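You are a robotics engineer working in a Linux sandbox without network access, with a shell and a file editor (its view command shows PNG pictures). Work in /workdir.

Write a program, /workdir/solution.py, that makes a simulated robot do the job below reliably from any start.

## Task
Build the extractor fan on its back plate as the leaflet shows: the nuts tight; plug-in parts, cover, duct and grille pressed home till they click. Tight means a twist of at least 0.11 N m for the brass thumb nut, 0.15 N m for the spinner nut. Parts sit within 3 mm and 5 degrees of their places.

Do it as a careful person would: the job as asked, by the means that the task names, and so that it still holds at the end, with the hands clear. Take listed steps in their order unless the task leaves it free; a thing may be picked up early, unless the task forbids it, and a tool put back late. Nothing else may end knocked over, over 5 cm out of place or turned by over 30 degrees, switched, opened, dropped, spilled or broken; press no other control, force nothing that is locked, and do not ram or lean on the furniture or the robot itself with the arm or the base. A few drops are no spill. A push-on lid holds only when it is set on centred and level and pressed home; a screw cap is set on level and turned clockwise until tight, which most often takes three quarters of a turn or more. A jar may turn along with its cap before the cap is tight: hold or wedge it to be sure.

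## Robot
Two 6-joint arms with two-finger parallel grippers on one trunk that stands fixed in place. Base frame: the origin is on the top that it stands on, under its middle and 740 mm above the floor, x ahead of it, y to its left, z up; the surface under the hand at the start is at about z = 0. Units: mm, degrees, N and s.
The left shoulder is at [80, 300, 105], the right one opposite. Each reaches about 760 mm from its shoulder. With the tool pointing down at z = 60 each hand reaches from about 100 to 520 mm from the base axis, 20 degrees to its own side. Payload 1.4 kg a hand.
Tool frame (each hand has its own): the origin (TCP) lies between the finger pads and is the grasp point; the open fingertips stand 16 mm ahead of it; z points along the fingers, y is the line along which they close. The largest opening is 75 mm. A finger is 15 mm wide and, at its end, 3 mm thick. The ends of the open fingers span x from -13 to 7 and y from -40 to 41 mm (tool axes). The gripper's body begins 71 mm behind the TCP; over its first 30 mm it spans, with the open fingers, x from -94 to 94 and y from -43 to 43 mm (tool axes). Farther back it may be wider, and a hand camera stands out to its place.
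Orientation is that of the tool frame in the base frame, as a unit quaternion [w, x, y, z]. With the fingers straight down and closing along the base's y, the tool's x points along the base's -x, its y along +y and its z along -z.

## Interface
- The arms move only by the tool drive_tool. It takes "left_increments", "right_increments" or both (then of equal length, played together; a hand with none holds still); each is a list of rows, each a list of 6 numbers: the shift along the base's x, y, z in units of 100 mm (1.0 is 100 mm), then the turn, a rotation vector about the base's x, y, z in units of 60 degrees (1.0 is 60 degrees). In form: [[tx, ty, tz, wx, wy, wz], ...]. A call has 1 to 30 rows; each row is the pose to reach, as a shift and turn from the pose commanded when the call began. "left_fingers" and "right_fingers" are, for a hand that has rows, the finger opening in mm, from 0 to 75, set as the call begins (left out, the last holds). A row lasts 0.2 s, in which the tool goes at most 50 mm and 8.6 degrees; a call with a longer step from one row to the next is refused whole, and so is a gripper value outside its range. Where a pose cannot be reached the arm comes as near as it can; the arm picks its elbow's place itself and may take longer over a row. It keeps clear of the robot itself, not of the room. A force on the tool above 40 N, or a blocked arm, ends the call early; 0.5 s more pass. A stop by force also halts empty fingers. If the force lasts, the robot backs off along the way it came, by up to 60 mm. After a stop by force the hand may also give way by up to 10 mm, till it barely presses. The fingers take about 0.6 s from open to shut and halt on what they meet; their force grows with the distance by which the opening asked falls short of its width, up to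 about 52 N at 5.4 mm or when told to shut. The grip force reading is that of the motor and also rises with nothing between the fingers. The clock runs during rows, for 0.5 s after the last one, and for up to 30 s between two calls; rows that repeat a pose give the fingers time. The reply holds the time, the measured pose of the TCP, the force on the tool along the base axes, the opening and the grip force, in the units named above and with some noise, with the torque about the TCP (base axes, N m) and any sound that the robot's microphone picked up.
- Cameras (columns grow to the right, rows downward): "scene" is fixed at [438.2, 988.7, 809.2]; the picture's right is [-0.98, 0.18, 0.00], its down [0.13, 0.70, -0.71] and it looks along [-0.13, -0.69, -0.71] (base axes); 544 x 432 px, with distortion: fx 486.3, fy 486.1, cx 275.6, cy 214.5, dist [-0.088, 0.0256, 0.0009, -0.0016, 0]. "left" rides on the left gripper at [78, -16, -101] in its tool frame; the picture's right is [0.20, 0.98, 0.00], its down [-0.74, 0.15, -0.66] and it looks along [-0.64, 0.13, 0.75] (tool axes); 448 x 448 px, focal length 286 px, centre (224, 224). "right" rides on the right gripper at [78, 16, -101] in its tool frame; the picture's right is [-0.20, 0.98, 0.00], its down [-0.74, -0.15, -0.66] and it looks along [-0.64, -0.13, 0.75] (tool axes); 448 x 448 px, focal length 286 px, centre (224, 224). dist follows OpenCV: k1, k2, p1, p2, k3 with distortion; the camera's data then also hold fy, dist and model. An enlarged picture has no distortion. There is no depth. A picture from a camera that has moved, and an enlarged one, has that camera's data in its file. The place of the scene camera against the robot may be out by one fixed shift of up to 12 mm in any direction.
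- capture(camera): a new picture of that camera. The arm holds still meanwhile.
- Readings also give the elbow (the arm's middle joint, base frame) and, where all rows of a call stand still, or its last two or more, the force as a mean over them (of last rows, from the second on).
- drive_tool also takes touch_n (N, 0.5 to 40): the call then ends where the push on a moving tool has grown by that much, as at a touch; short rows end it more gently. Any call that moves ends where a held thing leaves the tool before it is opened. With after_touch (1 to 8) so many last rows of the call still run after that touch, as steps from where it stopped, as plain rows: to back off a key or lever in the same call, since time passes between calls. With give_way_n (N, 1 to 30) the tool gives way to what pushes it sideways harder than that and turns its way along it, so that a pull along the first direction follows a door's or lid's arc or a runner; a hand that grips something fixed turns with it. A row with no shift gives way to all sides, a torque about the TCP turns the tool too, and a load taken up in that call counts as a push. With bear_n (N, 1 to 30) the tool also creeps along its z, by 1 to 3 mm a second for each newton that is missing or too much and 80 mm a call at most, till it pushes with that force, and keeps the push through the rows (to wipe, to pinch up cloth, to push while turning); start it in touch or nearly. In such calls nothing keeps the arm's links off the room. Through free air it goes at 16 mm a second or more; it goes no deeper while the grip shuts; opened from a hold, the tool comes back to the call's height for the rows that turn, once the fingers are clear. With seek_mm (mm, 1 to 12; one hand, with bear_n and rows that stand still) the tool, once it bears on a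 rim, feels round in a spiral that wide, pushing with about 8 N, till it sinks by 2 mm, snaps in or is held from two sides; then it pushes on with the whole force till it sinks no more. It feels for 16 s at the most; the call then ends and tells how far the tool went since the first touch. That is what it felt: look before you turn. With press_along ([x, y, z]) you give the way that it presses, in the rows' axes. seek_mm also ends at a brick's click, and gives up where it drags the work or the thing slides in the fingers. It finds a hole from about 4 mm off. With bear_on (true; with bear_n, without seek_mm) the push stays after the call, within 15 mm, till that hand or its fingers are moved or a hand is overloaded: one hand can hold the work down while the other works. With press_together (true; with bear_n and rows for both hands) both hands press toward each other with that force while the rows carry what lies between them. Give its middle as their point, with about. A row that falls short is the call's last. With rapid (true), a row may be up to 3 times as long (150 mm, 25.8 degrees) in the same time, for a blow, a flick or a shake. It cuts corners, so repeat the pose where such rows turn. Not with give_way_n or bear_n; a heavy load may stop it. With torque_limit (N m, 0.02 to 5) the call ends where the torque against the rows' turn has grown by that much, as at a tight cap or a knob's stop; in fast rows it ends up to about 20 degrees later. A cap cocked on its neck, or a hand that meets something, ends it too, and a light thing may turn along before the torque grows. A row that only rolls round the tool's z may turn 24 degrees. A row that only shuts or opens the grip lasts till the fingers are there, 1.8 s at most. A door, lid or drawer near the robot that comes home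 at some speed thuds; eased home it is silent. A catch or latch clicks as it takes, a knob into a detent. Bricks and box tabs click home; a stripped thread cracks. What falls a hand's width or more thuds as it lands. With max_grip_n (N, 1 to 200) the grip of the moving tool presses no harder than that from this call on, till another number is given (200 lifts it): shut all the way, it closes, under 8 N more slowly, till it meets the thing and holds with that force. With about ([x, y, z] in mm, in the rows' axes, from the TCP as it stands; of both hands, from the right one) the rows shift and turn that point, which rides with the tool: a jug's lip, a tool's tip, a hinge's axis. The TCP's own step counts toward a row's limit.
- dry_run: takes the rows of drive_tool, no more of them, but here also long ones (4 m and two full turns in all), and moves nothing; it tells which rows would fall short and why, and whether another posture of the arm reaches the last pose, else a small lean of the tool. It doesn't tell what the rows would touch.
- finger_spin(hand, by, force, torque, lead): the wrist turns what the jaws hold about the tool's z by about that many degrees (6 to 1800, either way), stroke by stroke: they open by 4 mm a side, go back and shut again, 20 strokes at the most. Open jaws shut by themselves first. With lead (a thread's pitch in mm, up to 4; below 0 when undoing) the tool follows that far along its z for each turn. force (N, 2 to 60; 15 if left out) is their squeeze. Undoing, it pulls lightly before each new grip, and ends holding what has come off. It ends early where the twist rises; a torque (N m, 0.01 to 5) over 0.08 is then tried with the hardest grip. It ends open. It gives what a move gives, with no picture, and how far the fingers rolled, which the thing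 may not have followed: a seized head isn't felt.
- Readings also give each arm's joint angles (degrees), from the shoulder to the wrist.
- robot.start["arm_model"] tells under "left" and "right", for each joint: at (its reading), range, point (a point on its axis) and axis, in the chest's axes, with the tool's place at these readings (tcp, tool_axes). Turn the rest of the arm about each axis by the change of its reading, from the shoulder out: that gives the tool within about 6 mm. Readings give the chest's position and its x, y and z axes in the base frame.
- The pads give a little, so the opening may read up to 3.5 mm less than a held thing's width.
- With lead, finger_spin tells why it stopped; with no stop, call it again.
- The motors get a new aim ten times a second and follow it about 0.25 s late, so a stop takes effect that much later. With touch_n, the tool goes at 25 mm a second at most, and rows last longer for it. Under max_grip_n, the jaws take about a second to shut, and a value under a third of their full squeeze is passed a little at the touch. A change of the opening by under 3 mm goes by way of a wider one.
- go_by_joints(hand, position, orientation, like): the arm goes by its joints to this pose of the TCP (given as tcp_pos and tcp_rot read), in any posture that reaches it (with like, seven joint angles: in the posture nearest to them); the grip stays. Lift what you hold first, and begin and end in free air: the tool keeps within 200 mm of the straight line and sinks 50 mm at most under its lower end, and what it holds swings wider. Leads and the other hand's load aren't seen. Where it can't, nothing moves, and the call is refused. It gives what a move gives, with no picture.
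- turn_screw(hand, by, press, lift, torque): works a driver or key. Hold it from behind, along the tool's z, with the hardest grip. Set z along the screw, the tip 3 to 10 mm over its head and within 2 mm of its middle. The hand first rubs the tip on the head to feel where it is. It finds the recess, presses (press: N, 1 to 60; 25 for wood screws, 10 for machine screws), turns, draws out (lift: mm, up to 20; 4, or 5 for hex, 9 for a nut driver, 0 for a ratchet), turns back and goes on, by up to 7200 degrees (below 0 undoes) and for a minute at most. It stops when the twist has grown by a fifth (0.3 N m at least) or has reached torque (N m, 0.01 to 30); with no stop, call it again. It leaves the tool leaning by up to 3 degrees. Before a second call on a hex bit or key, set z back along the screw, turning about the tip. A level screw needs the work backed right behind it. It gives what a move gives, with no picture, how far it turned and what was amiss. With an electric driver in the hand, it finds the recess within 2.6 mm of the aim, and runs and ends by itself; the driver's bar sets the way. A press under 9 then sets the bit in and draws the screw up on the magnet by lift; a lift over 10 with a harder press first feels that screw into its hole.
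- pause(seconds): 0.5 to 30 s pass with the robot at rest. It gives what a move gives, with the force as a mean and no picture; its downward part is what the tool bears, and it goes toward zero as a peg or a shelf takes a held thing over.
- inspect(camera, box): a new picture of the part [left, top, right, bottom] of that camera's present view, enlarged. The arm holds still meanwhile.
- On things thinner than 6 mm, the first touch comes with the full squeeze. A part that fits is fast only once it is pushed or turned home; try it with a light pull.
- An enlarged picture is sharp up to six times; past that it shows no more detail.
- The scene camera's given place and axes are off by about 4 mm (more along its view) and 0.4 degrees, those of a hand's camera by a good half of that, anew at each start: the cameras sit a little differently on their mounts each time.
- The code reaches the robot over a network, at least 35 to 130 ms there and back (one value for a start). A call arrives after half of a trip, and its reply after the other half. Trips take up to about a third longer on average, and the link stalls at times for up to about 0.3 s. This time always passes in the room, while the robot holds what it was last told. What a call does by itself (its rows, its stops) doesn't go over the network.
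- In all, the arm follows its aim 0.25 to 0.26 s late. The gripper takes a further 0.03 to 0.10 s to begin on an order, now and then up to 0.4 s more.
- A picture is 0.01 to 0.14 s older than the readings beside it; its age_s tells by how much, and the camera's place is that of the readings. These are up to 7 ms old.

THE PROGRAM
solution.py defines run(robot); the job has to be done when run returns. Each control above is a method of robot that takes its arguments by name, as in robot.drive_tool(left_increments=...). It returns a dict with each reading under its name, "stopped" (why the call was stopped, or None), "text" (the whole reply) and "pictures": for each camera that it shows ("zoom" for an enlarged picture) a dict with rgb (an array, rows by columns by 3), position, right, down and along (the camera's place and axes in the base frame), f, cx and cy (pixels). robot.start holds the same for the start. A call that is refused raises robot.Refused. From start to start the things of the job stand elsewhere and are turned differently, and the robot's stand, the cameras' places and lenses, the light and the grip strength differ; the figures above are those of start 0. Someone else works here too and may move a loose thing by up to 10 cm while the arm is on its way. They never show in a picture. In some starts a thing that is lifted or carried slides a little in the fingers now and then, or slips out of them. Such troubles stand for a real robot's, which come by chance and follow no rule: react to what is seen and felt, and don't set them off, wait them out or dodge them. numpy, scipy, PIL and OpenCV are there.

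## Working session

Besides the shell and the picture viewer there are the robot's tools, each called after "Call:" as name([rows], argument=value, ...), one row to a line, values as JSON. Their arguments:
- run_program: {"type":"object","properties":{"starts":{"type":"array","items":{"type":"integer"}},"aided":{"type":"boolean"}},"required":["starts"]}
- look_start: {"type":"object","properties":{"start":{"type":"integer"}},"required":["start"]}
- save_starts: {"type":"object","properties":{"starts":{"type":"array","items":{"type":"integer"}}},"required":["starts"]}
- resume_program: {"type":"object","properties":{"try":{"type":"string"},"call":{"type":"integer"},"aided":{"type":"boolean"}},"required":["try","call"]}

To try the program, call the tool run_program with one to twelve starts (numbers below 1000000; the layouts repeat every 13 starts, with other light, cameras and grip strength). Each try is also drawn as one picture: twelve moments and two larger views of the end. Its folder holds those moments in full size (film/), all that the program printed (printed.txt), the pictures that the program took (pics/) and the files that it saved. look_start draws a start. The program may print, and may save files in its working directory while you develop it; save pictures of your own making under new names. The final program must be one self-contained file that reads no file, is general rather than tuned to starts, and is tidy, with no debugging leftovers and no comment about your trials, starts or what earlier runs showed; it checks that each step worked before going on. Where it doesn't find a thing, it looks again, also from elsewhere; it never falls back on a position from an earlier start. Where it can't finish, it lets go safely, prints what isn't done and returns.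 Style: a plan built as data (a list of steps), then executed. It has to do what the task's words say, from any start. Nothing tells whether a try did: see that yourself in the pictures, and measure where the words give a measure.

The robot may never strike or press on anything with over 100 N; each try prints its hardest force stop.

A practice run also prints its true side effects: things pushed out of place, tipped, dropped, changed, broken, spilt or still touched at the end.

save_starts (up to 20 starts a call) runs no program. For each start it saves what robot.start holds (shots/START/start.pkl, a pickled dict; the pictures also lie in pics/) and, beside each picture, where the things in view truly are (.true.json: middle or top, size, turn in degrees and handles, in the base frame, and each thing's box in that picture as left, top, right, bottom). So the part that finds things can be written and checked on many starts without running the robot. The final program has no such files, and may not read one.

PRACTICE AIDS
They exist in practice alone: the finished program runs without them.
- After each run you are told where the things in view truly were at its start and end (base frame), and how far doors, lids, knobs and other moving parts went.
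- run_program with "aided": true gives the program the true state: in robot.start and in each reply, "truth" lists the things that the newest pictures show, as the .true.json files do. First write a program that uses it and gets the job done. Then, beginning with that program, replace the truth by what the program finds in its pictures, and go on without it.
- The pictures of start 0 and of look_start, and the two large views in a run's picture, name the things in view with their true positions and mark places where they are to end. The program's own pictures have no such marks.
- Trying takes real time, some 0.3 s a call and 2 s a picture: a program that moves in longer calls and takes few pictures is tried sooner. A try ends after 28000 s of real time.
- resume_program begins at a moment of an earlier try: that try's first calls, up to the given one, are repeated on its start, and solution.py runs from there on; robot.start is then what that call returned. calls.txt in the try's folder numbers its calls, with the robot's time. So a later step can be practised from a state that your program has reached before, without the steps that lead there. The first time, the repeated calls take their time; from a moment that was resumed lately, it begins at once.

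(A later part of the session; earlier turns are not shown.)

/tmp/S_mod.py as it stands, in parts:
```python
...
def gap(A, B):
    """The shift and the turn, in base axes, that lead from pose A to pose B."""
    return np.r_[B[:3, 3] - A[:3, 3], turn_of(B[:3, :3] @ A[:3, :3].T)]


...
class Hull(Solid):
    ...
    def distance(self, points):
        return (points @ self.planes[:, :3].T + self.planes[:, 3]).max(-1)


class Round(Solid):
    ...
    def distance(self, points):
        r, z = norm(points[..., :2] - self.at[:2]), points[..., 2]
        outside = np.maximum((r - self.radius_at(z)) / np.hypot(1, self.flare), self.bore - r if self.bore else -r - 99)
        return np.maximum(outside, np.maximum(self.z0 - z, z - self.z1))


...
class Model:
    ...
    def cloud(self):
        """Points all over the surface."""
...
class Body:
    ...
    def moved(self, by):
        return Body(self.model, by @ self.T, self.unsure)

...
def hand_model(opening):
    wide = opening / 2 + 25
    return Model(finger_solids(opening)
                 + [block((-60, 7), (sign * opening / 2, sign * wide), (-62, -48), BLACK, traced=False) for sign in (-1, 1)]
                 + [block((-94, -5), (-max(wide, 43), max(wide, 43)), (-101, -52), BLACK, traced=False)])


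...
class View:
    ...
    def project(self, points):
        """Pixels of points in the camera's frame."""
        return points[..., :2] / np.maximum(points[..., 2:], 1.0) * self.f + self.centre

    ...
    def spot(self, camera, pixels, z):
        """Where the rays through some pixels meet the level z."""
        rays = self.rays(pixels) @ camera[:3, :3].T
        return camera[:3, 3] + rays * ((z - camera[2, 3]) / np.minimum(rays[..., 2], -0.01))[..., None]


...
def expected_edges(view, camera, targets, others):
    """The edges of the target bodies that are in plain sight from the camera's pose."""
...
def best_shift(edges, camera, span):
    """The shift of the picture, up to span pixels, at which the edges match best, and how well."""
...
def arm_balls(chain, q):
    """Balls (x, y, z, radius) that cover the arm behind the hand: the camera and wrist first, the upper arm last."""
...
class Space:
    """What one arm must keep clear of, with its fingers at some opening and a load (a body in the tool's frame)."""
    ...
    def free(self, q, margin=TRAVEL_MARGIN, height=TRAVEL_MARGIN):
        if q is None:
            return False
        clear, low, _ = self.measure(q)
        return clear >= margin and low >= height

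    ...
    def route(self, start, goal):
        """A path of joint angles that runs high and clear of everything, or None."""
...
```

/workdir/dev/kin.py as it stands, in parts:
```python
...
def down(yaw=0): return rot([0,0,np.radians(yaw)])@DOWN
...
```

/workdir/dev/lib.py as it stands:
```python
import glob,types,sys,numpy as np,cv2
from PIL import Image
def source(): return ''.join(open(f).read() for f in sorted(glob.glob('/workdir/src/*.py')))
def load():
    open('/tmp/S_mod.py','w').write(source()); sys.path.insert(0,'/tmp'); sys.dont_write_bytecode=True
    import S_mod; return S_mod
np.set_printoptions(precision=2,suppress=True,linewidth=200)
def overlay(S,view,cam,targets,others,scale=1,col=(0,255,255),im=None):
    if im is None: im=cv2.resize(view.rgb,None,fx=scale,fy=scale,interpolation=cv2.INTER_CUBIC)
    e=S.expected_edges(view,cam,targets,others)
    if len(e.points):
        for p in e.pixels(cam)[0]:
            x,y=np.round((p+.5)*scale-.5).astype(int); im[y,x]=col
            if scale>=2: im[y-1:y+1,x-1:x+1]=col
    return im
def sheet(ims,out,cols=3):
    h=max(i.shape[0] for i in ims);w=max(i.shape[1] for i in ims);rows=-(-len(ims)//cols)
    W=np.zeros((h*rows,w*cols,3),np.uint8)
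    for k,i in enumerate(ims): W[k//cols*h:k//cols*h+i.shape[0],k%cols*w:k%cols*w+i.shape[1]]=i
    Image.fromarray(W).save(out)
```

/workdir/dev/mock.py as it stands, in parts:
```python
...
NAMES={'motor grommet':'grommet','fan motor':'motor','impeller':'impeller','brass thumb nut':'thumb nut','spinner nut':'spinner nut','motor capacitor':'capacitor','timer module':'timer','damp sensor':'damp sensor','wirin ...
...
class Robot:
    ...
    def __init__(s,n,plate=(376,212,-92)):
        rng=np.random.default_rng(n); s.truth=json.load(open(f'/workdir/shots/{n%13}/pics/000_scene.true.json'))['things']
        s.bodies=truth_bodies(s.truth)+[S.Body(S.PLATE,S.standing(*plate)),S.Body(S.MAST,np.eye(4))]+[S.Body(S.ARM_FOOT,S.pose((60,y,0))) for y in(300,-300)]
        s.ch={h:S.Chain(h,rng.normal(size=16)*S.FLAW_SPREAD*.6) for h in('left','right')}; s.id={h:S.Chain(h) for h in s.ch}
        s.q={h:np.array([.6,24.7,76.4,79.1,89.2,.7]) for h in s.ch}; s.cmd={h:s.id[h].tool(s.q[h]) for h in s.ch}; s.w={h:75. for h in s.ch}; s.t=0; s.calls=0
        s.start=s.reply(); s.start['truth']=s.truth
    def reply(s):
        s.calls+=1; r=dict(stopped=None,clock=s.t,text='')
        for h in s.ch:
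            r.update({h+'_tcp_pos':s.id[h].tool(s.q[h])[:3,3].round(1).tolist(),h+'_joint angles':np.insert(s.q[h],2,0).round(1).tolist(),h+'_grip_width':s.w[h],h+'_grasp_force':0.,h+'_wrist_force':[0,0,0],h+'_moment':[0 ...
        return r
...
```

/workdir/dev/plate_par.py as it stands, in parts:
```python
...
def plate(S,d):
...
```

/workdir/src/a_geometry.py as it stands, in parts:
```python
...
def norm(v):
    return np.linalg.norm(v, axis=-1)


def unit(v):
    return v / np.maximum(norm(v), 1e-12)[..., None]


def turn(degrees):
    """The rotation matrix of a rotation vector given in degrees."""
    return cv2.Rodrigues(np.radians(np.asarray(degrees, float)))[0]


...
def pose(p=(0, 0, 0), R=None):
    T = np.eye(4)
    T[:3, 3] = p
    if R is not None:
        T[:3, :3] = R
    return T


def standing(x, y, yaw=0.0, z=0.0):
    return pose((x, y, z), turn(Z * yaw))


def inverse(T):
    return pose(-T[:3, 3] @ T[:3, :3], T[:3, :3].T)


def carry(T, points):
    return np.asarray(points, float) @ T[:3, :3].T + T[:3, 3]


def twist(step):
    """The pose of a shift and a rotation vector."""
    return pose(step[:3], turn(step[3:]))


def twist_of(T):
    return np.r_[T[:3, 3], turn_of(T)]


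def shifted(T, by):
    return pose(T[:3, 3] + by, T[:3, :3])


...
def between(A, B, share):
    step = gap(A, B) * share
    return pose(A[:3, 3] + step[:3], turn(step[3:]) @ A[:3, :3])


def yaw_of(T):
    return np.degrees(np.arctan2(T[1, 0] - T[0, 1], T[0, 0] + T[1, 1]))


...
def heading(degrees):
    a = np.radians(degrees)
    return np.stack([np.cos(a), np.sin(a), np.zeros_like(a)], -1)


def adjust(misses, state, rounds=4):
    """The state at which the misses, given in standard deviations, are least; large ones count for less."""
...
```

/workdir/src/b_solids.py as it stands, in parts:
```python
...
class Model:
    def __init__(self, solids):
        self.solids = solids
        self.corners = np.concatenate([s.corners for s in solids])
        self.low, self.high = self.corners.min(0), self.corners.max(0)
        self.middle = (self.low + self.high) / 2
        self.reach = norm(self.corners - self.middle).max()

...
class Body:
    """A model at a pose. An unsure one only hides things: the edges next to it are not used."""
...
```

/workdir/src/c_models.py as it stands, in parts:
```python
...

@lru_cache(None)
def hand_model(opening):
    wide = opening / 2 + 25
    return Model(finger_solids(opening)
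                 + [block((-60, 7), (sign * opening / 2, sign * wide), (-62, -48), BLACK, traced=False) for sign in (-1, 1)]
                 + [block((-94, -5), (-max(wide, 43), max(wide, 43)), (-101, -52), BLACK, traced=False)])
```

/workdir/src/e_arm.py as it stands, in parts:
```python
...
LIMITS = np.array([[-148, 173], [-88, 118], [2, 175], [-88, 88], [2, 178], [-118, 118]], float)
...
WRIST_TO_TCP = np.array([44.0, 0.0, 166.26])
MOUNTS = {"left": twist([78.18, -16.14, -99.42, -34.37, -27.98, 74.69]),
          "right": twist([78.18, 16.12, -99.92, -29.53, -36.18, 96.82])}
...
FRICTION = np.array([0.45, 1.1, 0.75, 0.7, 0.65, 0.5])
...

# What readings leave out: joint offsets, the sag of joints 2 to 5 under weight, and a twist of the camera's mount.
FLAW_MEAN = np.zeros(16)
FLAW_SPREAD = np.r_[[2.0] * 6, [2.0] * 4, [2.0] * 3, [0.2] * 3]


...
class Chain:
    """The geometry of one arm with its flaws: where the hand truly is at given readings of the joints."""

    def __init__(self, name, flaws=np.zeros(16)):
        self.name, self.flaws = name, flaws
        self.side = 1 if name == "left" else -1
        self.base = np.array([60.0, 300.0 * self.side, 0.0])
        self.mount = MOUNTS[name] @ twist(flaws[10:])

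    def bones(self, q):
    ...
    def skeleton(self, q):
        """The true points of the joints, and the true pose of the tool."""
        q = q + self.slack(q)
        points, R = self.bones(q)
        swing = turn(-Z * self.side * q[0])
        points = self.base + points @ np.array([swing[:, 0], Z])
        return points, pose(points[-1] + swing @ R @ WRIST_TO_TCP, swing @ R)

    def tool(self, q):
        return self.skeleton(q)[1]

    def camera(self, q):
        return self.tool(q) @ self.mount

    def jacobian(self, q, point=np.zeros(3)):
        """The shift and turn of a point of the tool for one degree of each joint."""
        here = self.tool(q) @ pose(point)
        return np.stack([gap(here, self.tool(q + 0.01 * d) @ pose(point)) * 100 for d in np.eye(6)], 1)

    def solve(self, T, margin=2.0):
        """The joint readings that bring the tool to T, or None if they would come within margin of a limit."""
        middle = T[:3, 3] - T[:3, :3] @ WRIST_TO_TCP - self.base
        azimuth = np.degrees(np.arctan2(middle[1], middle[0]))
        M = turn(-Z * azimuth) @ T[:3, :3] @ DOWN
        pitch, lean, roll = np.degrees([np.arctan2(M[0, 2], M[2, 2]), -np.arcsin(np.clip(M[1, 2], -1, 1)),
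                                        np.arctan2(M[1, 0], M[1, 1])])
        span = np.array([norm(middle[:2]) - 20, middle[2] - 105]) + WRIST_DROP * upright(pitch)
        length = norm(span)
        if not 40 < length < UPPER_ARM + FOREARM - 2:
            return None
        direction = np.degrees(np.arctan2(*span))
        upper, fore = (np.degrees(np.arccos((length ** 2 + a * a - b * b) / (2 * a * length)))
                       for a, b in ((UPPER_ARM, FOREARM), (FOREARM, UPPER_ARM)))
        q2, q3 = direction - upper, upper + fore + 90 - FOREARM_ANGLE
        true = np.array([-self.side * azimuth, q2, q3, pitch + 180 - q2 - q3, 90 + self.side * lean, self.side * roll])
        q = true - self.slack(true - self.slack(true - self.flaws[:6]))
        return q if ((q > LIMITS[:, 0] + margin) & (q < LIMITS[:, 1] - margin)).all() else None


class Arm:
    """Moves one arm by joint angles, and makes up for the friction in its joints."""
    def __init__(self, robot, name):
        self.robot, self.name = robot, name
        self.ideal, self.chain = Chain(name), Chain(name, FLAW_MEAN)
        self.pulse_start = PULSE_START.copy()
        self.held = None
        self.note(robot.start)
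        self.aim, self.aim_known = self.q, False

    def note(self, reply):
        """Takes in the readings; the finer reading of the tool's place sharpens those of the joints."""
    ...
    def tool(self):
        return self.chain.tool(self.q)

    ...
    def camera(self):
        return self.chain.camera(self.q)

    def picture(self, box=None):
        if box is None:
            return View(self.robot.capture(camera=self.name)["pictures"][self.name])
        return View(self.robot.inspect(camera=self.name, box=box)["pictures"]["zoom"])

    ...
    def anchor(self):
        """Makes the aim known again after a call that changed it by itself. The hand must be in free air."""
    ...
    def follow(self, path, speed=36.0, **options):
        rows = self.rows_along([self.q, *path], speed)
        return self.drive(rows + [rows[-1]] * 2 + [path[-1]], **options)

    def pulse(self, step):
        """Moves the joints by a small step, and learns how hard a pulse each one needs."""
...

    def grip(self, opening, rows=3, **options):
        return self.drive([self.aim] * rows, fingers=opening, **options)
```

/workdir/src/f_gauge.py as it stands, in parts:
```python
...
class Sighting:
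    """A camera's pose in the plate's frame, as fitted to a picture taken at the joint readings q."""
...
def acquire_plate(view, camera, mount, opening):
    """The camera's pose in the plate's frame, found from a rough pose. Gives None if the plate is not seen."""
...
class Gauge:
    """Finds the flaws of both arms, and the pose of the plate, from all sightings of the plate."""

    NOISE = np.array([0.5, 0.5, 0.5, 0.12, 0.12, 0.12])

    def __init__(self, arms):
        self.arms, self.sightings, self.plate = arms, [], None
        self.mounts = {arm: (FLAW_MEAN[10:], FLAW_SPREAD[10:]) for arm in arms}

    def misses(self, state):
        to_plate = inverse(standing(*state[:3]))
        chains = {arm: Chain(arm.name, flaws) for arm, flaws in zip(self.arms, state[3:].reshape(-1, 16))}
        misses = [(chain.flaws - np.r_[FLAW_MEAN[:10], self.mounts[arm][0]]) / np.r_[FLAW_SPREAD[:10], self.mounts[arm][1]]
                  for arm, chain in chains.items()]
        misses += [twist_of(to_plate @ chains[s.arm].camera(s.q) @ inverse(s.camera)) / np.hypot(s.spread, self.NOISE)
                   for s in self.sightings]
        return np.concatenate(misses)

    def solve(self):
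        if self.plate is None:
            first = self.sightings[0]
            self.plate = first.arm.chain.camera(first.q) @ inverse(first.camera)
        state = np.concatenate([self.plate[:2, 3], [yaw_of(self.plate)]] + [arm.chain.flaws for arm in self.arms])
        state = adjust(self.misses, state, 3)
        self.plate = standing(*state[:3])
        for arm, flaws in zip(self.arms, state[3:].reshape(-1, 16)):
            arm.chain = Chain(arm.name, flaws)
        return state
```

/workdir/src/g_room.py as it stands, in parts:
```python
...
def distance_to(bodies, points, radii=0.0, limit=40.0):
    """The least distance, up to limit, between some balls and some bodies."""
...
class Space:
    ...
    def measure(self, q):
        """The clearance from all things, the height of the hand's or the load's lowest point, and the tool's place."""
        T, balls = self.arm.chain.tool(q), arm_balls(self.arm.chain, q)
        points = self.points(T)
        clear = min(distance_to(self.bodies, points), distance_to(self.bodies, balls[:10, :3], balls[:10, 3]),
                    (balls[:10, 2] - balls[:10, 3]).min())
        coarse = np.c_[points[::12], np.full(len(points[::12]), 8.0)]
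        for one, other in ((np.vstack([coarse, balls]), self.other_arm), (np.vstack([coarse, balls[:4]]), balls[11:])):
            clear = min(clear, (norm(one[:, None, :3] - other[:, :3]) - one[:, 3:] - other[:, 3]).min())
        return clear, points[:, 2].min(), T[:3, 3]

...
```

```bash
cd /workdir; python3 - <<'E'
s=open('src/e_arm.py').read()
s=s.replace('''# What readings leave out: joint offsets, the sag of joints 2 to 5 under weight, and a twist of the camera's mount.
FLAW_MEAN = np.zeros(16)
FLAW_SPREAD = np.r_[[2.0] * 6, [2.0] * 4, [2.0] * 3, [0.2] * 3]
''','''# What readings leave out: the joints' offsets, the sag of joints 2 to 5 under weight, the shift and lean of the
# arm's foot, and a twist of the camera's mount.
FLAW_MEAN = np.r_[0, 0, 0, 0, 0, 0, 0.45, 1.0, 2.4, 4.5, 0, 0, 0, 0, -0.7, 0, 0, 0, 0, 0, 0]
FLAW_SPREAD = np.r_[0.4, 0.5, 0.7, 3, 1, 2, 0.15, 0.4, 1.2, 2, 15, 5, 3, 0.8, 0.8, 2, 2, 2, 0.15, 0.15, 0.15]
''')
s=s.replace("flaws=np.zeros(16)","flaws=0 * FLAW_MEAN")
s=s.replace('''        self.base = np.array([60.0, 300.0 * self.side, 0.0])
        self.mount = MOUNTS[name] @ twist(flaws[10:])
''','''        self.foot = twist(np.r_[flaws[10:15], 0] + (60, 300 * self.side, 0, 0, 0, 0))
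        self.base = self.foot[:3, 3]
        self.mount = MOUNTS[name] @ twist(flaws[15:])
''')
s=s.replace('''        swing = turn(-Z * self.side * q[0])
        points = self.base + points @ np.array([swing[:, 0], Z])
''','''        swing = self.foot[:3, :3] @ turn(-Z * self.side * q[0])
        points = self.base + points @ swing[:, ::2].T
''')
s=s.replace('''        middle = T[:3, 3] - T[:3, :3] @ WRIST_TO_TCP - self.base
        azimuth''','''        T = inverse(self.foot) @ T
        middle = T[:3, 3] - T[:3, :3] @ WRIST_TO_TCP
        azimuth''')
open('src/e_arm.py','w').write(s)
s=open('src/f_gauge.py').read()
s=s.replace("reshape(-1, 16)","reshape(len(self.arms), -1)").replace("FLAW_MEAN[10:], FLAW_SPREAD[10:]","FLAW_MEAN[15:], FLAW_SPREAD[15:]").replace("FLAW_MEAN[:10]","FLAW_MEAN[:15]").replace("FLAW_SPREAD[:10]","FLAW_SPREAD[:15]")
s=s.replace("[0.5, 0.5, 0.5, 0.12, 0.12, 0.12]","[0.4, 0.4, 0.25, 0.05, 0.05, 0.07]")
open('src/f_gauge.py','w').write(s)
s=open('dev/mock.py').read()
s=s.replace("rng.normal(size=16)*S.FLAW_SPREAD*.6","S.FLAW_MEAN+rng.normal(size=21)*S.FLAW_SPREAD*.6")
open('dev/mock.py','w').write(s)
E
cd dev; cat > t17.py <<'E'
from lib import *; S=load()
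import pickle,time
data=pickle.load(open('/tmp/ba.pkl','rb'))
for st,rows in data.items():
  arms={n:type('A',(),dict(name=n,chain=S.Chain(n,S.FLAW_MEAN)))() for n in('left','right')}; G=S.Gauge(list(arms.values()))
  def res(s):
    ch={n:S.Chain(n,f) for n,f in zip(arms,s[3:].reshape(2,-1))}; o=[]
    for n,q,d,tag,g in rows:
        if tag=='part': L=S.carry(S.inverse(ch[n].camera(q)),g[1]); o+=list((L/L[2]-g[2]/g[2][2])[:2]*L[2]/.6)
    return np.r_[G.misses(s),o]
  allS=[S.Sighting(arms[n],q,*g,1) for n,q,d,tag,g in rows if tag=='plate']
  G.sightings=allS; full=S.adjust(res,G.solve(),3); print(st,full[:3],full[3:].reshape(2,-1),sep='\n')
  ref={n:S.Chain(n,f) for n,f in zip(arms,full[3:].reshape(2,-1))}
  q=np.array([.6,24.7,76.4,79.1,89.2,.7]); print('start err',[ref[n].tool(q)[:3,3]-S.Chain(n).tool(q)[:3,3] for n in arms])
  for k in(3,5,8):
    G.sightings=[x for n in arms for x in [y for y in allS if y.arm.name==n][:k]]; t=time.time(); G.solve(); t=time.time()-t
    for n in arms:
        E=np.array([S.gap(ref[n].tool(q),arms[n].chain.tool(q)) for m,q,*_ in rows if m==n]); print(k,n,'z rms %.2f max %.2f'%(np.sqrt((E[:,2]**2).mean()),abs(E[:,2]).max()),'xy',E[:,:2].mean(0),E[:,:2].std(0),'tilt max %.2f'%S.norm(E[:,3:5]).max(),'mount',arms[n].chain.flaws[15:18]-ref[n].flaws[15:18],'%.1fs'%t)
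E
python3 t17.py
```

```text
17
[379.83 219.74 -89.97]
[[ -0.12   0.26   0.06   0.74  -0.62   1.79   0.5    0.84   3.36   6.54   6.73   2.11  -0.78   0.22  -1.02   0.17   2.     2.68   0.16   0.08   0.05]
 [ -0.09  -0.42  -0.04  -4.81   0.55  -2.58   0.55   0.94   2.74   5.12 -18.25   3.14   1.27  -0.5   -0.72   1.49   2.8   -2.14  -0.16   0.12   0.06]]
start err [array([-0.34, -0.76,  0.  ]), array([-1.25,  0.21,  0.34])]
3 left z rms 1.87 max 3.51 xy [ 7.66 -2.26] [0.12 0.22] tilt max 0.65 mount [-0.05 -1.48  0.34] 0.4s
3 right z rms 1.66 max 3.17 xy [ 5.63 -5.09] [0.28 0.29] tilt max 0.55 mount [ 1.53 -0.95  2.9 ] 0.4s
5 left z rms 0.93 max 2.41 xy [ 7.97 -2.14] [0.49 0.29] tilt max 0.66 mount [ 0.29 -0.22  0.22] 0.7s
5 right z rms 1.53 max 2.97 xy [ 7.52 -3.05] [0.37 0.67] tilt max 0.30 mount [ 0.86 -0.73  1.2 ] 0.7s
8 left z rms 1.07 max 2.63 xy [ 7.63 -1.83] [0.34 0.24] tilt max 0.67 mount [ 0.06 -0.39  0.31] 1.1s
8 right z rms 1.98 max 2.83 xy [ 6.97 -3.36] [0.24 0.44] tilt max 0.22 mount [ 0.57 -1.54  1.88] 1.1s
22
[ 424.33   99.04 -134.96]
[[ -0.22   0.12  -0.69  -2.63  -0.41   0.83   0.43   1.16   2.53   9.17 -10.12   0.08   0.42   0.12  -0.71   0.51   1.33   0.34   0.     0.04   0.02]
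 [  0.12   0.17  -0.13   4.     0.97  -2.31   0.48   1.24   4.09   4.55  21.05   2.02  -2.55  -0.72  -1.19   1.    -1.21  -0.73   0.1   -0.01  -0.04]]
start err [array([-0.16, -0.76,  0.22]), array([-0.07, -0.59,  2.71])]
3 left z rms 0.48 max 1.71 xy [-5.44 -0.95] [0.76 0.87] tilt max 0.53 mount [-0.31 -0.22 -0.04] 0.4s
3 right z rms 0.84 max 1.64 xy [-6.61 -2.01] [0.29 0.46] tilt max 0.46 mount [-0.71  0.64  0.01] 0.4s
5 left z rms 0.68 max 1.97 xy [-4.47 -2.14] [0.68 0.62] tilt max 0.50 mount [-0.4  -0.48 -0.17] 0.6s
5 right z rms 1.25 max 2.08 xy [-6.81 -2.61] [0.52 0.38] tilt max 0.19 mount [-0.1  -0.85  2.05] 0.6s
8 left z rms 0.64 max 2.35 xy [-4.48 -2.  ] [0.61 0.61] tilt max 0.56 mount [-0.17 -0.34 -0.1 ] 0.8s
8 right z rms 0.84 max 1.38 xy [-6.02 -2.4 ] [0.46 0.24] tilt max 0.15 mount [-0.27 -0.54  1.28] 0.8s
```

```bash
cd /workdir
python3 - <<'E'
s=open('src/f_gauge.py').read()
s=s.replace('''        misses += [twist_of(''','''        misses += [(chain.tool(arm.home)[:3, 3] - arm.ideal.tool(arm.home)[:3, 3]) / 3 for arm, chain in chains.items()]
        misses += [twist_of(''')
open('src/f_gauge.py','w').write(s)
s=open('src/e_arm.py').read()
s=s.replace("        self.aim, self.aim_known = self.q, False\n\n    def note","        self.home, self.aim, self.aim_known = self.q, self.q, False\n\n    def note")
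s=s.replace('''    def grip(self''','''    def line(self, goal, start=None, margin=1.0):
        """Joint angles along the straight way of the tool to a goal, or None if a part of it is out of reach."""
        start = self.tool if start is None else start
        step = gap(start, goal)
        shares = np.linspace(0, 1, int(max(norm(step[:3]) / 6, norm(step[3:]) / 4)) + 2)[1:]
        path = [self.chain.solve(between(start, goal, share), margin) for share in shares]
        return None if any(q is None for q in path) else path

    def trim(self, goal, point, within, lean=0.6, turn_within=0.3, above=0.0):
        """Brings a point of the tool to where it is at the goal pose, by pulses.

        The shoulder joint, which moves the tool up and down, is left short so that the point stays about `above`
        mm higher. The wrist does the fine work. Gives the joint angles that reach the goal by the shoulder alone.
        """
        J = self.chain.jacobian(self.q, point)
        weights = np.array([20, 20, 20, 1, 1, 0.5 / turn_within])
        for _ in range(14):
            error = gap(self.tool @ pose(point), goal @ pose(point))
            for joints in ([1, 3, 4, 5], [0, 1, 3, 4, 5], [1, 2, 3, 4, 5], [0, 1, 2, 3, 4, 5]):
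                step = np.zeros(6)
                step[joints] = np.linalg.lstsq(J[:, joints] * weights[:, None], error * weights, rcond=None)[0]
                reached = self.q + step
                if (norm((error - J @ step)[3:5]) < lean
                        and ((reached > LIMITS[:, 0] + 0.8) & (reached < LIMITS[:, 1] - 0.8)).all()):
                    break
            drop, final = step[1], self.q + step * (np.arange(6) == 1)
            step[1] += above / J[2, 1]
            sideways = norm(J[:2]. T) * abs(step)
            needed = (sideways > 0.6 * within) | (abs(step) > [9, 9, 9, 9, 9, turn_within])
            needed[1] = abs(step[1] * J[2, 1]) > max(1.0, 0.45 * above)
            if not needed[[1, 5]].any() and norm(J[:2] @ (step * (np.arange(6) != 1))) < within or not needed.any():
                break
            self.pulse(step * needed)
        return final

    def grip(self''').replace("norm(J[:2]. T)","norm(J[:2].T)").replace("drop, final = step[1], self.q + step * (np.arange(6) == 1)","final = self.q + step * (np.arange(6) == 1)")
open('src/e_arm.py','w').write(s)
s=open('src/b_solids.py').read()
s=s.replace('''    def __init__(self, solids):
        self.solids = solids
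''','''    def __init__(self, solids):
        self.solids = solids
''')
open('src/b_solids.py','w').write(s)
E
cat > src/h_grips.py <<'E'


# ---------------------------------------------------------------------------------------------- grips

@dataclass
class Hold:
    """A place to grip a part: where the fingertips' middle goes, the way they close (an azimuth) and the width."""
    at: tuple
    azimuth: float
    width: float
    cost: float = 0.0


def all_round(height, width):
    return [Hold((0, 0, height), azimuth, width) for azimuth in range(0, 360, 12)]


def across_box(height, along_x, along_y):
    return [Hold((0, 0, height), azimuth, along_y if azimuth % 180 else along_x) for azimuth in range(0, 360, 90)]


@dataclass(eq=False)
class Kind:
    """A kind of part. It looks the same after a turn by `period` degrees (0: any turn)."""
    name: str
    count: int
    period: float
    hues: tuple
    holds: list

    @property
    def model(self):
        return MODELS[self.name]


KINDS = {kind.name: kind for kind in (
    Kind("grommet", 3, 0, ("grey",), all_round(2.5, 16)),
    Kind("motor", 1, 120, ("grey", "wood"), all_round(18, 42)),
    Kind("thumb nut", 3, 0, ("yellow", "wood"), all_round(10, 17)),
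    Kind("damp sensor", 1, 180, ("grey",), across_box(12, 20, 18)),
    Kind("timer", 1, 180, ("red",), across_box(14, 28, 16)),
    Kind("capacitor", 1, 0, ("yellow", "wood"), all_round(15, 18)),
    Kind("cover", 1, 180, ("grey",), [Hold((0, y, 20), azimuth, 44, abs(y) / 3)
                                      for y in (0, -25, 25, -48, 48) for azimuth in (0, 180)]),
    Kind("impeller", 1, 60, ("blue",), all_round(19.5, 38.5)),
    Kind("spinner nut", 1, 0, ("grey",), all_round(3, 26)),
    Kind("duct", 1, 0, ("grey",), [Hold(61 * heading(azimuth) + 72 * Z, azimuth + flip, 3)
                                   for azimuth in range(0, 360, 12) for flip in (0, 180)]),
    Kind("grille", 1, 0, ("grey",), all_round(12.5, 34.5)))}


@dataclass(eq=False)
class Part:
    """A part and its pose: in the base frame when loose, the tool's when held, and the plate's when fitted."""
    kind: Kind
    T: np.ndarray
    merit: float = 0.0

    def body(self, frame=np.eye(4), unsure=False):
        return Body(self.kind.model, frame @ self.T, unsure)


@dataclass
class Grip:
    """The tool's pose in a part's frame, and the openings with the part held and clear of it."""
    T: np.ndarray
    tilt: float
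    width: float
    opening: float
    cost: float


TILTS = (0, 8, -8, 16, -16, 24, -24, 31, -31, 38, -38, 44, -44, 50, -50)


def grips_of(kind, most_tilt):
    """The grips of a kind of part, the upright ones first. A grip is tilted about the line along which it closes."""
    grips = []
    for hold in kind.holds:
        for tilt in (t for t in TILTS if abs(t) <= most_tilt):
            R = turn(Z * (hold.azimuth - 90)) @ turn(Y * tilt) @ DOWN
            tcp = np.array(hold.at, float) - R @ (0, 0, TIP - 4)
            tcp[2] += hold.at[2] - min((tcp + R @ (x, 0, TIP))[2] for x in (FINGER[0][1], 7))
            grips.append(Grip(pose(tcp, R), tilt, hold.width, min(75, hold.width + 18), abs(tilt) + hold.cost))
    return sorted(grips, key=lambda grip: grip.cost)
E
cat > src/i_bench.py <<'E'


# ---------------------------------------------------------------------------------------------- bench

class Trouble(Exception):
    """A step did not work out."""


class Bench:
    """What is known of the table and the things on it, and the moves between them."""

    def __init__(self, robot):
        self.robot = robot
        self.arms = self.left, self.right = Arm(robot, "left"), Arm(robot, "right")
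        self.gauge = Gauge(self.arms)
        self.plate, self.leaflet = None, None
        self.loose, self.fitted = [], []

    def fixtures(self):
        bodies = [Body(MAST, np.eye(4), True)] + [Body(ARM_FOOT, pose(arm.chain.base * (1, 1, 0)), True) for arm in self.arms]
        return bodies + ([] if self.leaflet is None else [Body(LEAFLET, self.leaflet, True)])

    def assembly(self, unsure=False):
        if self.plate is None:
            return []
        return [Body(PLATE, self.plate, unsure)] + [part.body(self.plate, unsure) for part in self.fitted]

    def scenery(self, but=None, unsure=False):
        return self.fixtures() + self.assembly(unsure) + [part.body(unsure=unsure) for part in self.loose if part is not but]

    def other(self, arm):
        return self.right if arm is self.left else self.left

    def space(self, arm, opening=None, load=None, but=None):
        other, load = self.other(arm), load or arm.held
        return Space(arm, self.scenery(but), arm_balls(other.chain, other.q), arm.opening if opening is None else opening,
                     load and load.body())

    def travel(self, arm, goal, fingers=None):
        """Moves an arm through free air to some joint angles."""
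        path = self.space(arm, max(arm.opening, fingers or 0)).route(arm.q, goal)
        if path is None:
            raise Trouble(f"the {arm.name} arm has no clear way")
        arm.anchor()
        if arm.follow(path, fingers=fingers):
            raise Trouble(f"the {arm.name} arm was stopped on its way")

    def slide(self, arm, goal, speed=12.0, **options):
        """Moves the tool straight to a pose. Gives the reason of an early stop, or None."""
        path = arm.line(goal)
        if path is None:
            raise Trouble(f"the {arm.name} arm cannot reach")
        return arm.follow(path, speed, **options)

    def close_view(self, arm, points, least=75):
        """An enlarged picture of some points."""
        pixels = WIDE_F * (lambda p: p[:, :2] / np.maximum(p[:, 2:], 1))(carry(inverse(arm.camera), points)) + WIDE_SIZE / 2
        side = np.clip(np.ptp(pixels, axis=0).max() + 24, least, WIDE_SIZE)
        corner = np.clip((pixels.min(0) + pixels.max(0) - side) / 2, 0, WIDE_SIZE - side)
        return arm.picture([int(v) for v in (*corner, *(corner.astype(int) + int(side)))])

    def hand(self, arm):
        return Body(hand_model(round(arm.opening)), arm.tool, unsure=True)


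WIDE_F, WIDE_SIZE = 286.0, 448
E
cat > dev/xlib.py <<'E'
"""Helpers for experiments: from xlib import *"""
import sys,os,pickle,time,json; sys.path.insert(0,'/workdir/dev')
from mock import S,NAMES,lib
globals().update({k:v for k,v in vars(S).items() if not k.startswith('__')})
def gaze(chain,target,yaw,pitch,lean,dist,pix=(0,-.45)):
    out=(target-chain.base); az=np.degrees(np.arctan2(out[1],out[0]))
    R=turn(Z*az)@turn(-Y*pitch)@turn(X*lean)@turn(Z*yaw)@DOWN
    return chain.solve(pose(target-R@carry(chain.mount,unit(np.array([*pix,1.]))*dist),R),4)
def park(a,az): return a.chain.solve(pose(a.chain.base+heading(az)*200+Z*165,turn(Z*az)@turn(-Y*8)@DOWN))
def truth_parts(b,layout):
    for t in json.load(open(f'/workdir/shots/{layout}/pics/000_scene.true.json'))['things']:
        T=standing(*t['centre'][:2],t['yaw'])
        if 'leaflet' in t['name']: b.leaflet=T
        else: b.loose.append(Part(KINDS[NAMES[t['name']]],T@pose((0,-11*(t['name']=='fan motor'),0))))
class P(pickle.Pickler):
    def persistent_id(s,o):
        if o is s.robot: return 'robot'
        if isinstance(o,Kind): return o.name
class U(pickle.Unpickler):
    def persistent_load(s,i): return s.robot if i=='robot' else KINDS[i]
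def save(b,name):
    for a in b.arms: a.reply={k:v for k,v in a.reply.items() if k!='pictures'}
    p=P(open(name+'.state','wb')); p.robot=b.robot; p.dump(b); print('saved',name,'at clock %.1f'%max(a.reply['clock'] for a in b.arms))
def restore(robot,path):
    u=U(open(path,'rb')); u.robot=robot; return u.load()
def brief(a,tag=''):
    r=a.reply; n=a.name
    print(tag,'tcp',a.tool[:3,3],'F',r[n+'_wrist_force'],'M',r[n+'_moment'],'w',a.opening,r[n+'_grasp_force'],'|',r['stopped'],'|',[l for l in r['text'].split('\n') if not l.startswith(('left','right','clock','chest'))])
def show(views,cam,targets,others,name):
    lib.sheet([lib.overlay(S,v,cam,targets,others,2) for v in views],name+'.png',2)
E
cat > solution.py <<'E'
import sys; sys.path.insert(0,'/workdir/dev')
from xlib import *
def run(robot):
    b=Bench(robot); truth_parts(b,4); L,R=b.arms; G=b.gauge; rng=np.random.default_rng(1)
    for a in b.arms: a.grip(0); a.follow([park(a,-a.chain.side*a.q[0])]); a.anchor()
    b.travel(R,park(R,-30)); b.travel(L,park(L,-20))
    def sight(a):
        got=acquire_plate(a.picture(),a.camera,a.chain.mount,0)
        if got: G.sightings.append(Sighting(a,a.q,got[0],got[1].spread,got[1].match)); G.solve(); b.plate=G.plate
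    sight(L)
    for par in((-100,10,-10,230),(-40,30,15,280),(30,0,-20,220),(100,20,10,250),(70,5,20,220),(-70,5,15,220)):
        q=gaze(L.chain,carry(G.plate,(25,0,DECK)),*par)
        if b.space(L).free(q,39,60): b.travel(L,q); sight(L)
    print(len(G.sightings),G.plate[:2,3],yaw_of(G.plate),L.chain.flaws)
    save(b,'cal')
E
python3 dev/mock.py 4 | cut -c1-250
```

```text
5 [385.67 208.9 ] -92.12699211158113 [-0.08 -0.31  0.82  1.14 -1.04 -0.11  0.47  1.09  1.56  4.9  12.43  2.16  0.42  0.29 -1.21  2.33 -1.54  1.37  0.04  0.01 -0.03]
saved cal at clock 42.0
mock done: sim 42.00000000000006 calls 16 real 11.304930210113525 [array([-0.16, -0.05,  0.7 ,  1.19, -0.98, -0.01,  0.39,  1.04,  1.24,  4.79,  2.12,  4.73,  0.57,  0.25, -1.42,  2.7 , -2.3 ,  1.32, -0.03, -0.08, -0.06]), array([-0.16,  0.11, -0.05,
```

Call:
run_program(starts=[4], aided=true)

```text
start 4: the program ran to its end; ended at 51 s after 21 calls; force stops 0; side effects: none; picture: runs/015_start4/film.png
truly, at the start (base frame, mm): motor grommet middle [271.0, 340.0, 5.0], turned 106.0 degrees; motor grommet middle [439.0, 341.0, 5.0], turned 10.0 degrees; motor grommet middle [379.0, 416.0, 5.0], turned 18.0 degrees; fan motor middle [120.0, -8.0, 39.0], turned 154.0 degrees; impeller middle [459.0, -1.0, 15.0], turned 180.0 degrees; brass thumb nut middle [278.0, -38.0, 11.0], turned 77.0 degrees; brass thumb nut middle [280.0, -176.0, 11.0], turned 101.0 degrees; brass thumb nut middle [101.0, 134.0, 11.0], turned -10.0 degrees; spinner nut middle [345.0, -160.0, 10.0], turned 105.0 degrees; motor capacitor middle [280.0, 68.0, 16.0], turned 81.0 degrees; timer module middle [517.0, 86.0, 15.0], turned -21.0 degrees; damp sensor middle [633.0, -142.0, 13.0], turned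 -95.0 degrees; wiring cover middle [452.0, -134.0, 21.0], turned -93.0 degrees; fan duct middle [488.0, 490.0, 46.0], turned -9.0 degrees; fan grille middle [219.0, 571.0, 12.0], turned 62.0 degrees; fan leaflet middle [711.0, 186.0, 133.0], turned -89.0 degrees
truly, at the end (base frame, mm): motor grommet middle [271.0, 340.0, 5.0], turned 106.0 degrees; fan motor middle [120.0, -8.0, 39.0], turned 154.0 degrees; impeller middle [459.0, -1.0, 15.0], turned 180.0 degrees; brass thumb nut middle [278.0, -38.0, 11.0], turned 77.0 degrees; brass thumb nut middle [280.0, -176.0, 11.0], turned 101.0 degrees; brass thumb nut middle [101.0, 134.0, 11.0], turned -10.0 degrees; spinner nut middle [345.0, -160.0, 10.0], turned 105.0 degrees; motor capacitor middle [280.0, 68.0, 16.0], turned 81.0 degrees; timer module middle [517.0, 86.0, 15.0], turned -21.0 degrees; damp sensor middle [633.0, -142.0, 13.0], turned -95.0 degrees; wiring cover middle [452.0, -134.0, 21.0], turned -93.0 degrees; fan duct middle [488.0, 490.0, 46.0], turned -9.0 degrees; fan grille middle [219.0, 571.0, 12.0], turned 62.0 degrees; fan leaflet middle [711.0, 186.0, 133.0], turned -89.0 degrees
5 [380.01 219.68] -90.13984968713866 [-0.1   0.25  0.09  0.46 -0.71  2.05  0.38  1.07  3.03  5.48  6.12  2.66 -0.02  0.27 -0.94  2.45  1.47  1.16  0.14  0.1   0.03]
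saved cal at clock 51.2
```

```bash
cd /workdir; python3 - <<'E'
s=open('src/g_room.py').read()
s=s.replace('''        clear = min(distance_to(self.bodies, points), distance_to(self.bodies, balls[:10, :3], balls[:10, 3]),
                    (balls[:10, 2] - balls[:10, 3]).min())
''','''        behind_fingers = np.flatnonzero(hand_model(round(self.opening)).cloud[:, 2] < -40)
        clear = min(distance_to(self.bodies, points), distance_to(self.bodies, balls[:10, :3], balls[:10, 3]),
                    (balls[:10, 2] - balls[:10, 3]).min() - 4, points[behind_fingers, 2].min() - 4)
''')
open('src/g_room.py','w').write(s)
s=open('src/h_grips.py').read()
s=s.replace('''@dataclass
class Grip:
    """The tool's pose in a part's frame, and the openings with the part held and clear of it."""
    T: np.ndarray
    tilt: float
    width: float
    opening: float
    cost: float
''','''@dataclass(eq=False)
class Grip:
    """The tool's pose in a part's frame, and how far back along the fingers its approach begins."""
    kind: Kind
    T: np.ndarray
    tilt: float
    width: float
    back: float
    cost: float

    @property
    def opening(self):
        return min(75.0, self.width + 16)

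    @cached_property
    def fits(self):
        """Whether the open hand is clear of the part itself."""
        hand = hand_model(round(self.opening))
        return min(self.kind.model.distance(carry(self.T, hand.cloud)).min(),
                   hand.distance(carry(inverse(self.T), self.kind.model.cloud)).min()) > 1.2
''')
s=s[:s.index('def grips_of')]+'''@lru_cache(None)
def grips_of(kind):
    """The grips of a kind of part, the upright ones first. A grip is tilted about the line along which it closes."""
    grips = []
    for hold in kind.holds:
        for tilt in TILTS:
            R = turn(Z * (hold.azimuth - 90)) @ turn(Y * tilt) @ DOWN
            tcp = np.array(hold.at, float) - R @ (0, 0, TIP - 4)
            tcp[2] += hold.at[2] - min((tcp + R @ (x, 0, TIP))[2] for x in (FINGER[0][1], 7))
            back = min(kind.model.high[2] - hold.at[2] + 15, 38) / R[2, 2] * -1
            grips.append(Grip(kind, pose(tcp, R), tilt, hold.width, back, abs(tilt) + hold.cost))
    return sorted(grips, key=lambda grip: grip.cost)
'''.replace("/ R[2, 2] * -1","/ -R[2, 2]")
open('src/h_grips.py','w').write(s)
E
cat > src/j_handling.py <<'E'


# ---------------------------------------------------------------------------------------------- handling

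def limit_cost(q):
    """Grows as joints come near their limits."""
    room = np.minimum(q - LIMITS[:, 0], LIMITS[:, 1] - q)
    return np.maximum(0, 10 - room).sum() + abs(q[5]) / 25


def way_cost(space, poses, least):
    """The cost of passing through some poses of the tool, or None if one is out of reach or has too little room."""
    joints = [space.arm.chain.solve(T, 3.0) for T in poses]
    if any(q is None for q in joints):
        return None
    clear = np.inf
    for q in joints:
        clear = min(clear, space.measure(q)[0])
        if clear < least:
            return None
    return max(limit_cost(q) for q in joints) + 40 / (clear + 1)


def backed(T, by):
    return T @ pose((0, 0, -by))


class Handler(Bench):
    """Picks parts up and puts them down."""

    def choose_grip(self, arm, part, most_tilt, onward=lambda grip: 0.0):
        """The best grip on a loose part, with its cost; onward tells the cost of what follows, or None."""
        best = (None, np.inf)
        for grip in grips_of(part.kind):
            if grip.cost >= best[1]:
                break
            T = part.T @ grip.T
            if abs(grip.tilt) > most_tilt or arm.chain.solve(T) is None or not grip.fits:
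                continue
            cost = way_cost(self.space(arm, grip.opening, but=part), [backed(T, grip.back * s) for s in (0, 0.5, 1)], 3.0)
            if cost is not None and grip.cost + cost < best[1]:
                after = onward(grip)
                if after is not None and grip.cost + cost + after < best[1]:
                    best = (grip, grip.cost + cost + after)
        return best

    def measure_loose(self, arm, part, span):
        """Fits a loose part to a close picture. Gives its pose and the fit."""
        body, camera = part.body(), arm.camera
        view = self.close_view(arm, carry(part.T, np.vstack([body.model.corners + span * d for d in (X, -X, Y, -Y)])))
        others = [self.hand(arm)] + self.scenery(but=part, unsure=True)
        edges = expected_edges(view, camera, [body], others)
        if len(edges.points) < 12:
            return part.T, Fit(np.eye(4), 0, 0, np.ones(6))
        scale = view.f / norm(body.middle - camera[:3, 3])
        shift, _ = best_shift(edges, camera, span * scale)
        at = view.project(carry(inverse(camera), body.middle)) + shift
        body = body.moved(pose(view.spot(camera, at, body.middle[2]) - body.middle))
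        result = fit([view], camera, [body], others, pose(body.middle), [4, 4, 1.5, 0.3, 0.3, 6], [3, 2, 1.2, 0.8])
        self.last = (view, camera, body.moved(result.move), others)
        return result.move @ body.T, result

    def pick(self, arm, part, grip):
        """Grips a loose part and lifts it clear."""
        self.travel(arm, arm.chain.solve(backed(part.T @ grip.T, grip.back), 1.0), grip.opening)
        T, result = self.measure_loose(arm, part, 12)
        if result.match < 0.55:
            raise Trouble(f"the {part.kind.name} is not where it was")
        T = standing(*T[:2, 3], yaw_of(T if part.kind.period else part.T), T[2, 3])
        goal = T @ grip.T
        self.slide(arm, shifted(goal, Z * 3))
        final = arm.trim(goal, np.array([0, 0, TIP - 4]), 0.6, lean=1.0, turn_within=1.0, above=2.0)
        arm.lower(final)
        arm.grip(grip.width + 3, 2)
        arm.grip(0, 4)
        arm.held = Part(part.kind, inverse(arm.tool) @ T)
        arm.held.T[1, 3] = inverse(grip.T)[1, 3]
        self.loose.remove(part)
        self.slide(arm, backed(arm.tool, grip.back))
E
python3 - <<'E'
s=open('/workdir/src/e_arm.py').read()
s=s.replace('''    def grip(self''','''    def lower(self, final):
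        """Goes the last few mm by the shoulder joint alone, while friction holds the others where they are."""
        step = final[1] - self.q[1]
        if abs(step) < 0.5:
            self.pulse(step * np.eye(6)[1])
        else:
            lead = np.sign(step) * FRICTION[1]
            self.drive([self.q + np.eye(6)[1] * (share * step + lead) for share in (0.3, 0.6, 0.9, 1, 1)] + [final])

    def grip(self''')
open('/workdir/src/e_arm.py','w').write(s)
E
cat > solution.py <<'E'
import sys; sys.path.insert(0,'/workdir/dev')
from xlib import *
def run(robot):
    b=restore(robot,'/workdir/runs/015_start4/cal.state'); b.__class__=Handler; L,R=b.arms
    part=[p for p in b.loose if p.kind.name=='grommet'][0]
    t=time.time(); grip,cost=b.choose_grip(L,part,0); print(grip.tilt,cost,time.time()-t)
    d0=L.drive
    def drive(aims,fingers=None,**o):
        r=d0(aims,fingers,**o); print('   drive',len(aims),'q-aim',L.q-aims[-1],'tip',carry(L.tool,(0,0,16))); return r
    L.drive=drive
    b.pick(L,part,grip); brief(L,'picked'); v,c,body,o=b.last; show([v],c,[body],o,'pre'); print(body.T[:3,3],L.held.T)
    goal=b.plate@pose(STUDS[1]+Z*(STUD_TOP+10))@pose(R=turn(Z*90)@DOWN); goal=shifted(goal,Z*17)
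    b.travel(L,L.chain.solve(goal)); brief(L,'hover')
    del L.drive; save(b,'g1')
    vs=[L.picture(),b.close_view(L,carry(L.tool,[(0,0,0),(0,0,45),(0,20,20),(0,-20,20)]))]
    show(vs,L.camera,[Body(PLATE,b.plate),L.held.body(L.tool)],[b.hand(L)],'hover')
E
tail -3 runs/015_start4/calls.txt | cut -c1-200
```

```text
19 50.0 s drive_tool
20 51.2 s drive_tool
21 51.3 s capture
```

Call:
resume_program(try="015_start4", call=21, aided=true)

```text
start 4: the program ran to its end; ended at 72 s after 12 calls; force stops 0; side effects: xf grommet0 is still touched; picture: runs/016_start4/film.png
truly, at the start (base frame, mm): motor grommet middle [271.0, 340.0, 5.0], turned 106.0 degrees; motor grommet middle [439.0, 341.0, 5.0], turned 10.0 degrees; motor grommet middle [379.0, 416.0, 5.0], turned 18.0 degrees; fan motor middle [120.0, -8.0, 39.0], turned 154.0 degrees; impeller middle [459.0, -1.0, 15.0], turned 180.0 degrees; brass thumb nut middle [278.0, -38.0, 11.0], turned 77.0 degrees; brass thumb nut middle [280.0, -176.0, 11.0], turned 101.0 degrees; brass thumb nut middle [101.0, 134.0, 11.0], turned -10.0 degrees; spinner nut middle [345.0, -160.0, 10.0], turned 105.0 degrees; motor capacitor middle [280.0, 68.0, 16.0], turned 81.0 degrees; timer module middle [517.0, 86.0, 15.0], turned -21.0 degrees; damp sensor middle [633.0, -142.0, 13.0], turned -95.0 degrees; wiring cover middle [452.0, -134.0, 21.0], turned -93.0 degrees; fan duct middle [488.0, 490.0, 46.0], turned -9.0 degrees; fan grille middle [219.0, 571.0, 12.0], turned 62.0 degrees; fan leaflet middle [711.0, 186.0, 133.0], turned -89.0 degrees
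truly, at the end (base frame, mm): motor grommet middle [359.0, 257.0, 57.0], turned 90.0 degrees; motor grommet middle [439.0, 341.0, 5.0], turned 10.0 degrees; motor grommet middle [379.0, 416.0, 5.0], turned 18.0 degrees; fan motor middle [120.0, -8.0, 39.0], turned 154.0 degrees; impeller middle [459.0, -1.0, 15.0], turned 180.0 degrees; brass thumb nut middle [278.0, -38.0, 11.0], turned 77.0 degrees; brass thumb nut middle [280.0, -176.0, 11.0], turned 101.0 degrees; brass thumb nut middle [101.0, 134.0, 11.0], turned -10.0 degrees; spinner nut middle [345.0, -160.0, 10.0], turned 105.0 degrees; motor capacitor middle [280.0, 68.0, 16.0], turned 81.0 degrees; timer module middle [517.0, 86.0, 15.0], turned -21.0 degrees; damp sensor middle [633.0, -142.0, 13.0], turned -95.0 degrees; wiring cover middle [452.0, -134.0, 21.0], turned -93.0 degrees; fan duct middle [488.0, 490.0, 46.0], turned -9.0 degrees; fan grille middle [219.0, 571.0, 12.0], turned 62.0 degrees; fan leaflet middle [711.0, 186.0, 133.0], turned -89.0 degrees
0 2.8798618403491445 0.24773383140563965
   drive 30 q-aim [ 0.19  0.22  0.12  0.05  0.27 -0.26] tip [269.68 340.12  23.91]
   drive 6 q-aim [-0.13  0.57 -0.11  0.19 -0.06 -0.02] tip [269.03 340.08   4.78]
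   drive 2 q-aim [-0.02  0.03 -0.02 -0.16  0.01 -0.  ] tip [271.51 340.68   4.31]
   drive 2 q-aim [ 0.09  0.02  0.02  0.02  0.03 -0.  ] tip [270.57 339.85   4.35]
   drive 2 q-aim [-0.    0.55  0.02  0.01  0.   -0.  ] tip [268.89 339.52   1.33]
   drive 2 q-aim [ 0.01  0.54 -0.    0.   -0.    0.  ] tip [269.09 339.52   1.42]
   drive 4 q-aim [-0.02  0.53 -0.01  0.02 -0.08 -0.  ] tip [269.11 339.37   1.51]
   drive 7 q-aim [ 0.04 -0.08  0.36 -0.2  -0.01  0.03] tip [268.44 339.14  22.94]
picked tcp [268.78 339.27  38.93] F [-1.5, -0.8, -1.0] M [0.0, -0.06, 0.01] w 14.5 57.1 | None | []
[270.2  340.02   0.65] [[-0.    1.    0.02 -1.24]
 [ 1.    0.   -0.    0.  ]
 [-0.    0.02 -1.   16.82]
 [ 0.    0.    0.    1.  ]]
   drive 14 q-aim [ 0.06  0.06  0.12 -0.01 -0.22 -0.15] tip [357.33 257.03  52.31]
hover tcp [357.38 257.09  68.31] F [0.9, 0.0, -0.1] M [-0.03, 0.01, -0.04] w 14.5 56.9 | None | []
saved g1 at clock 71.9
```

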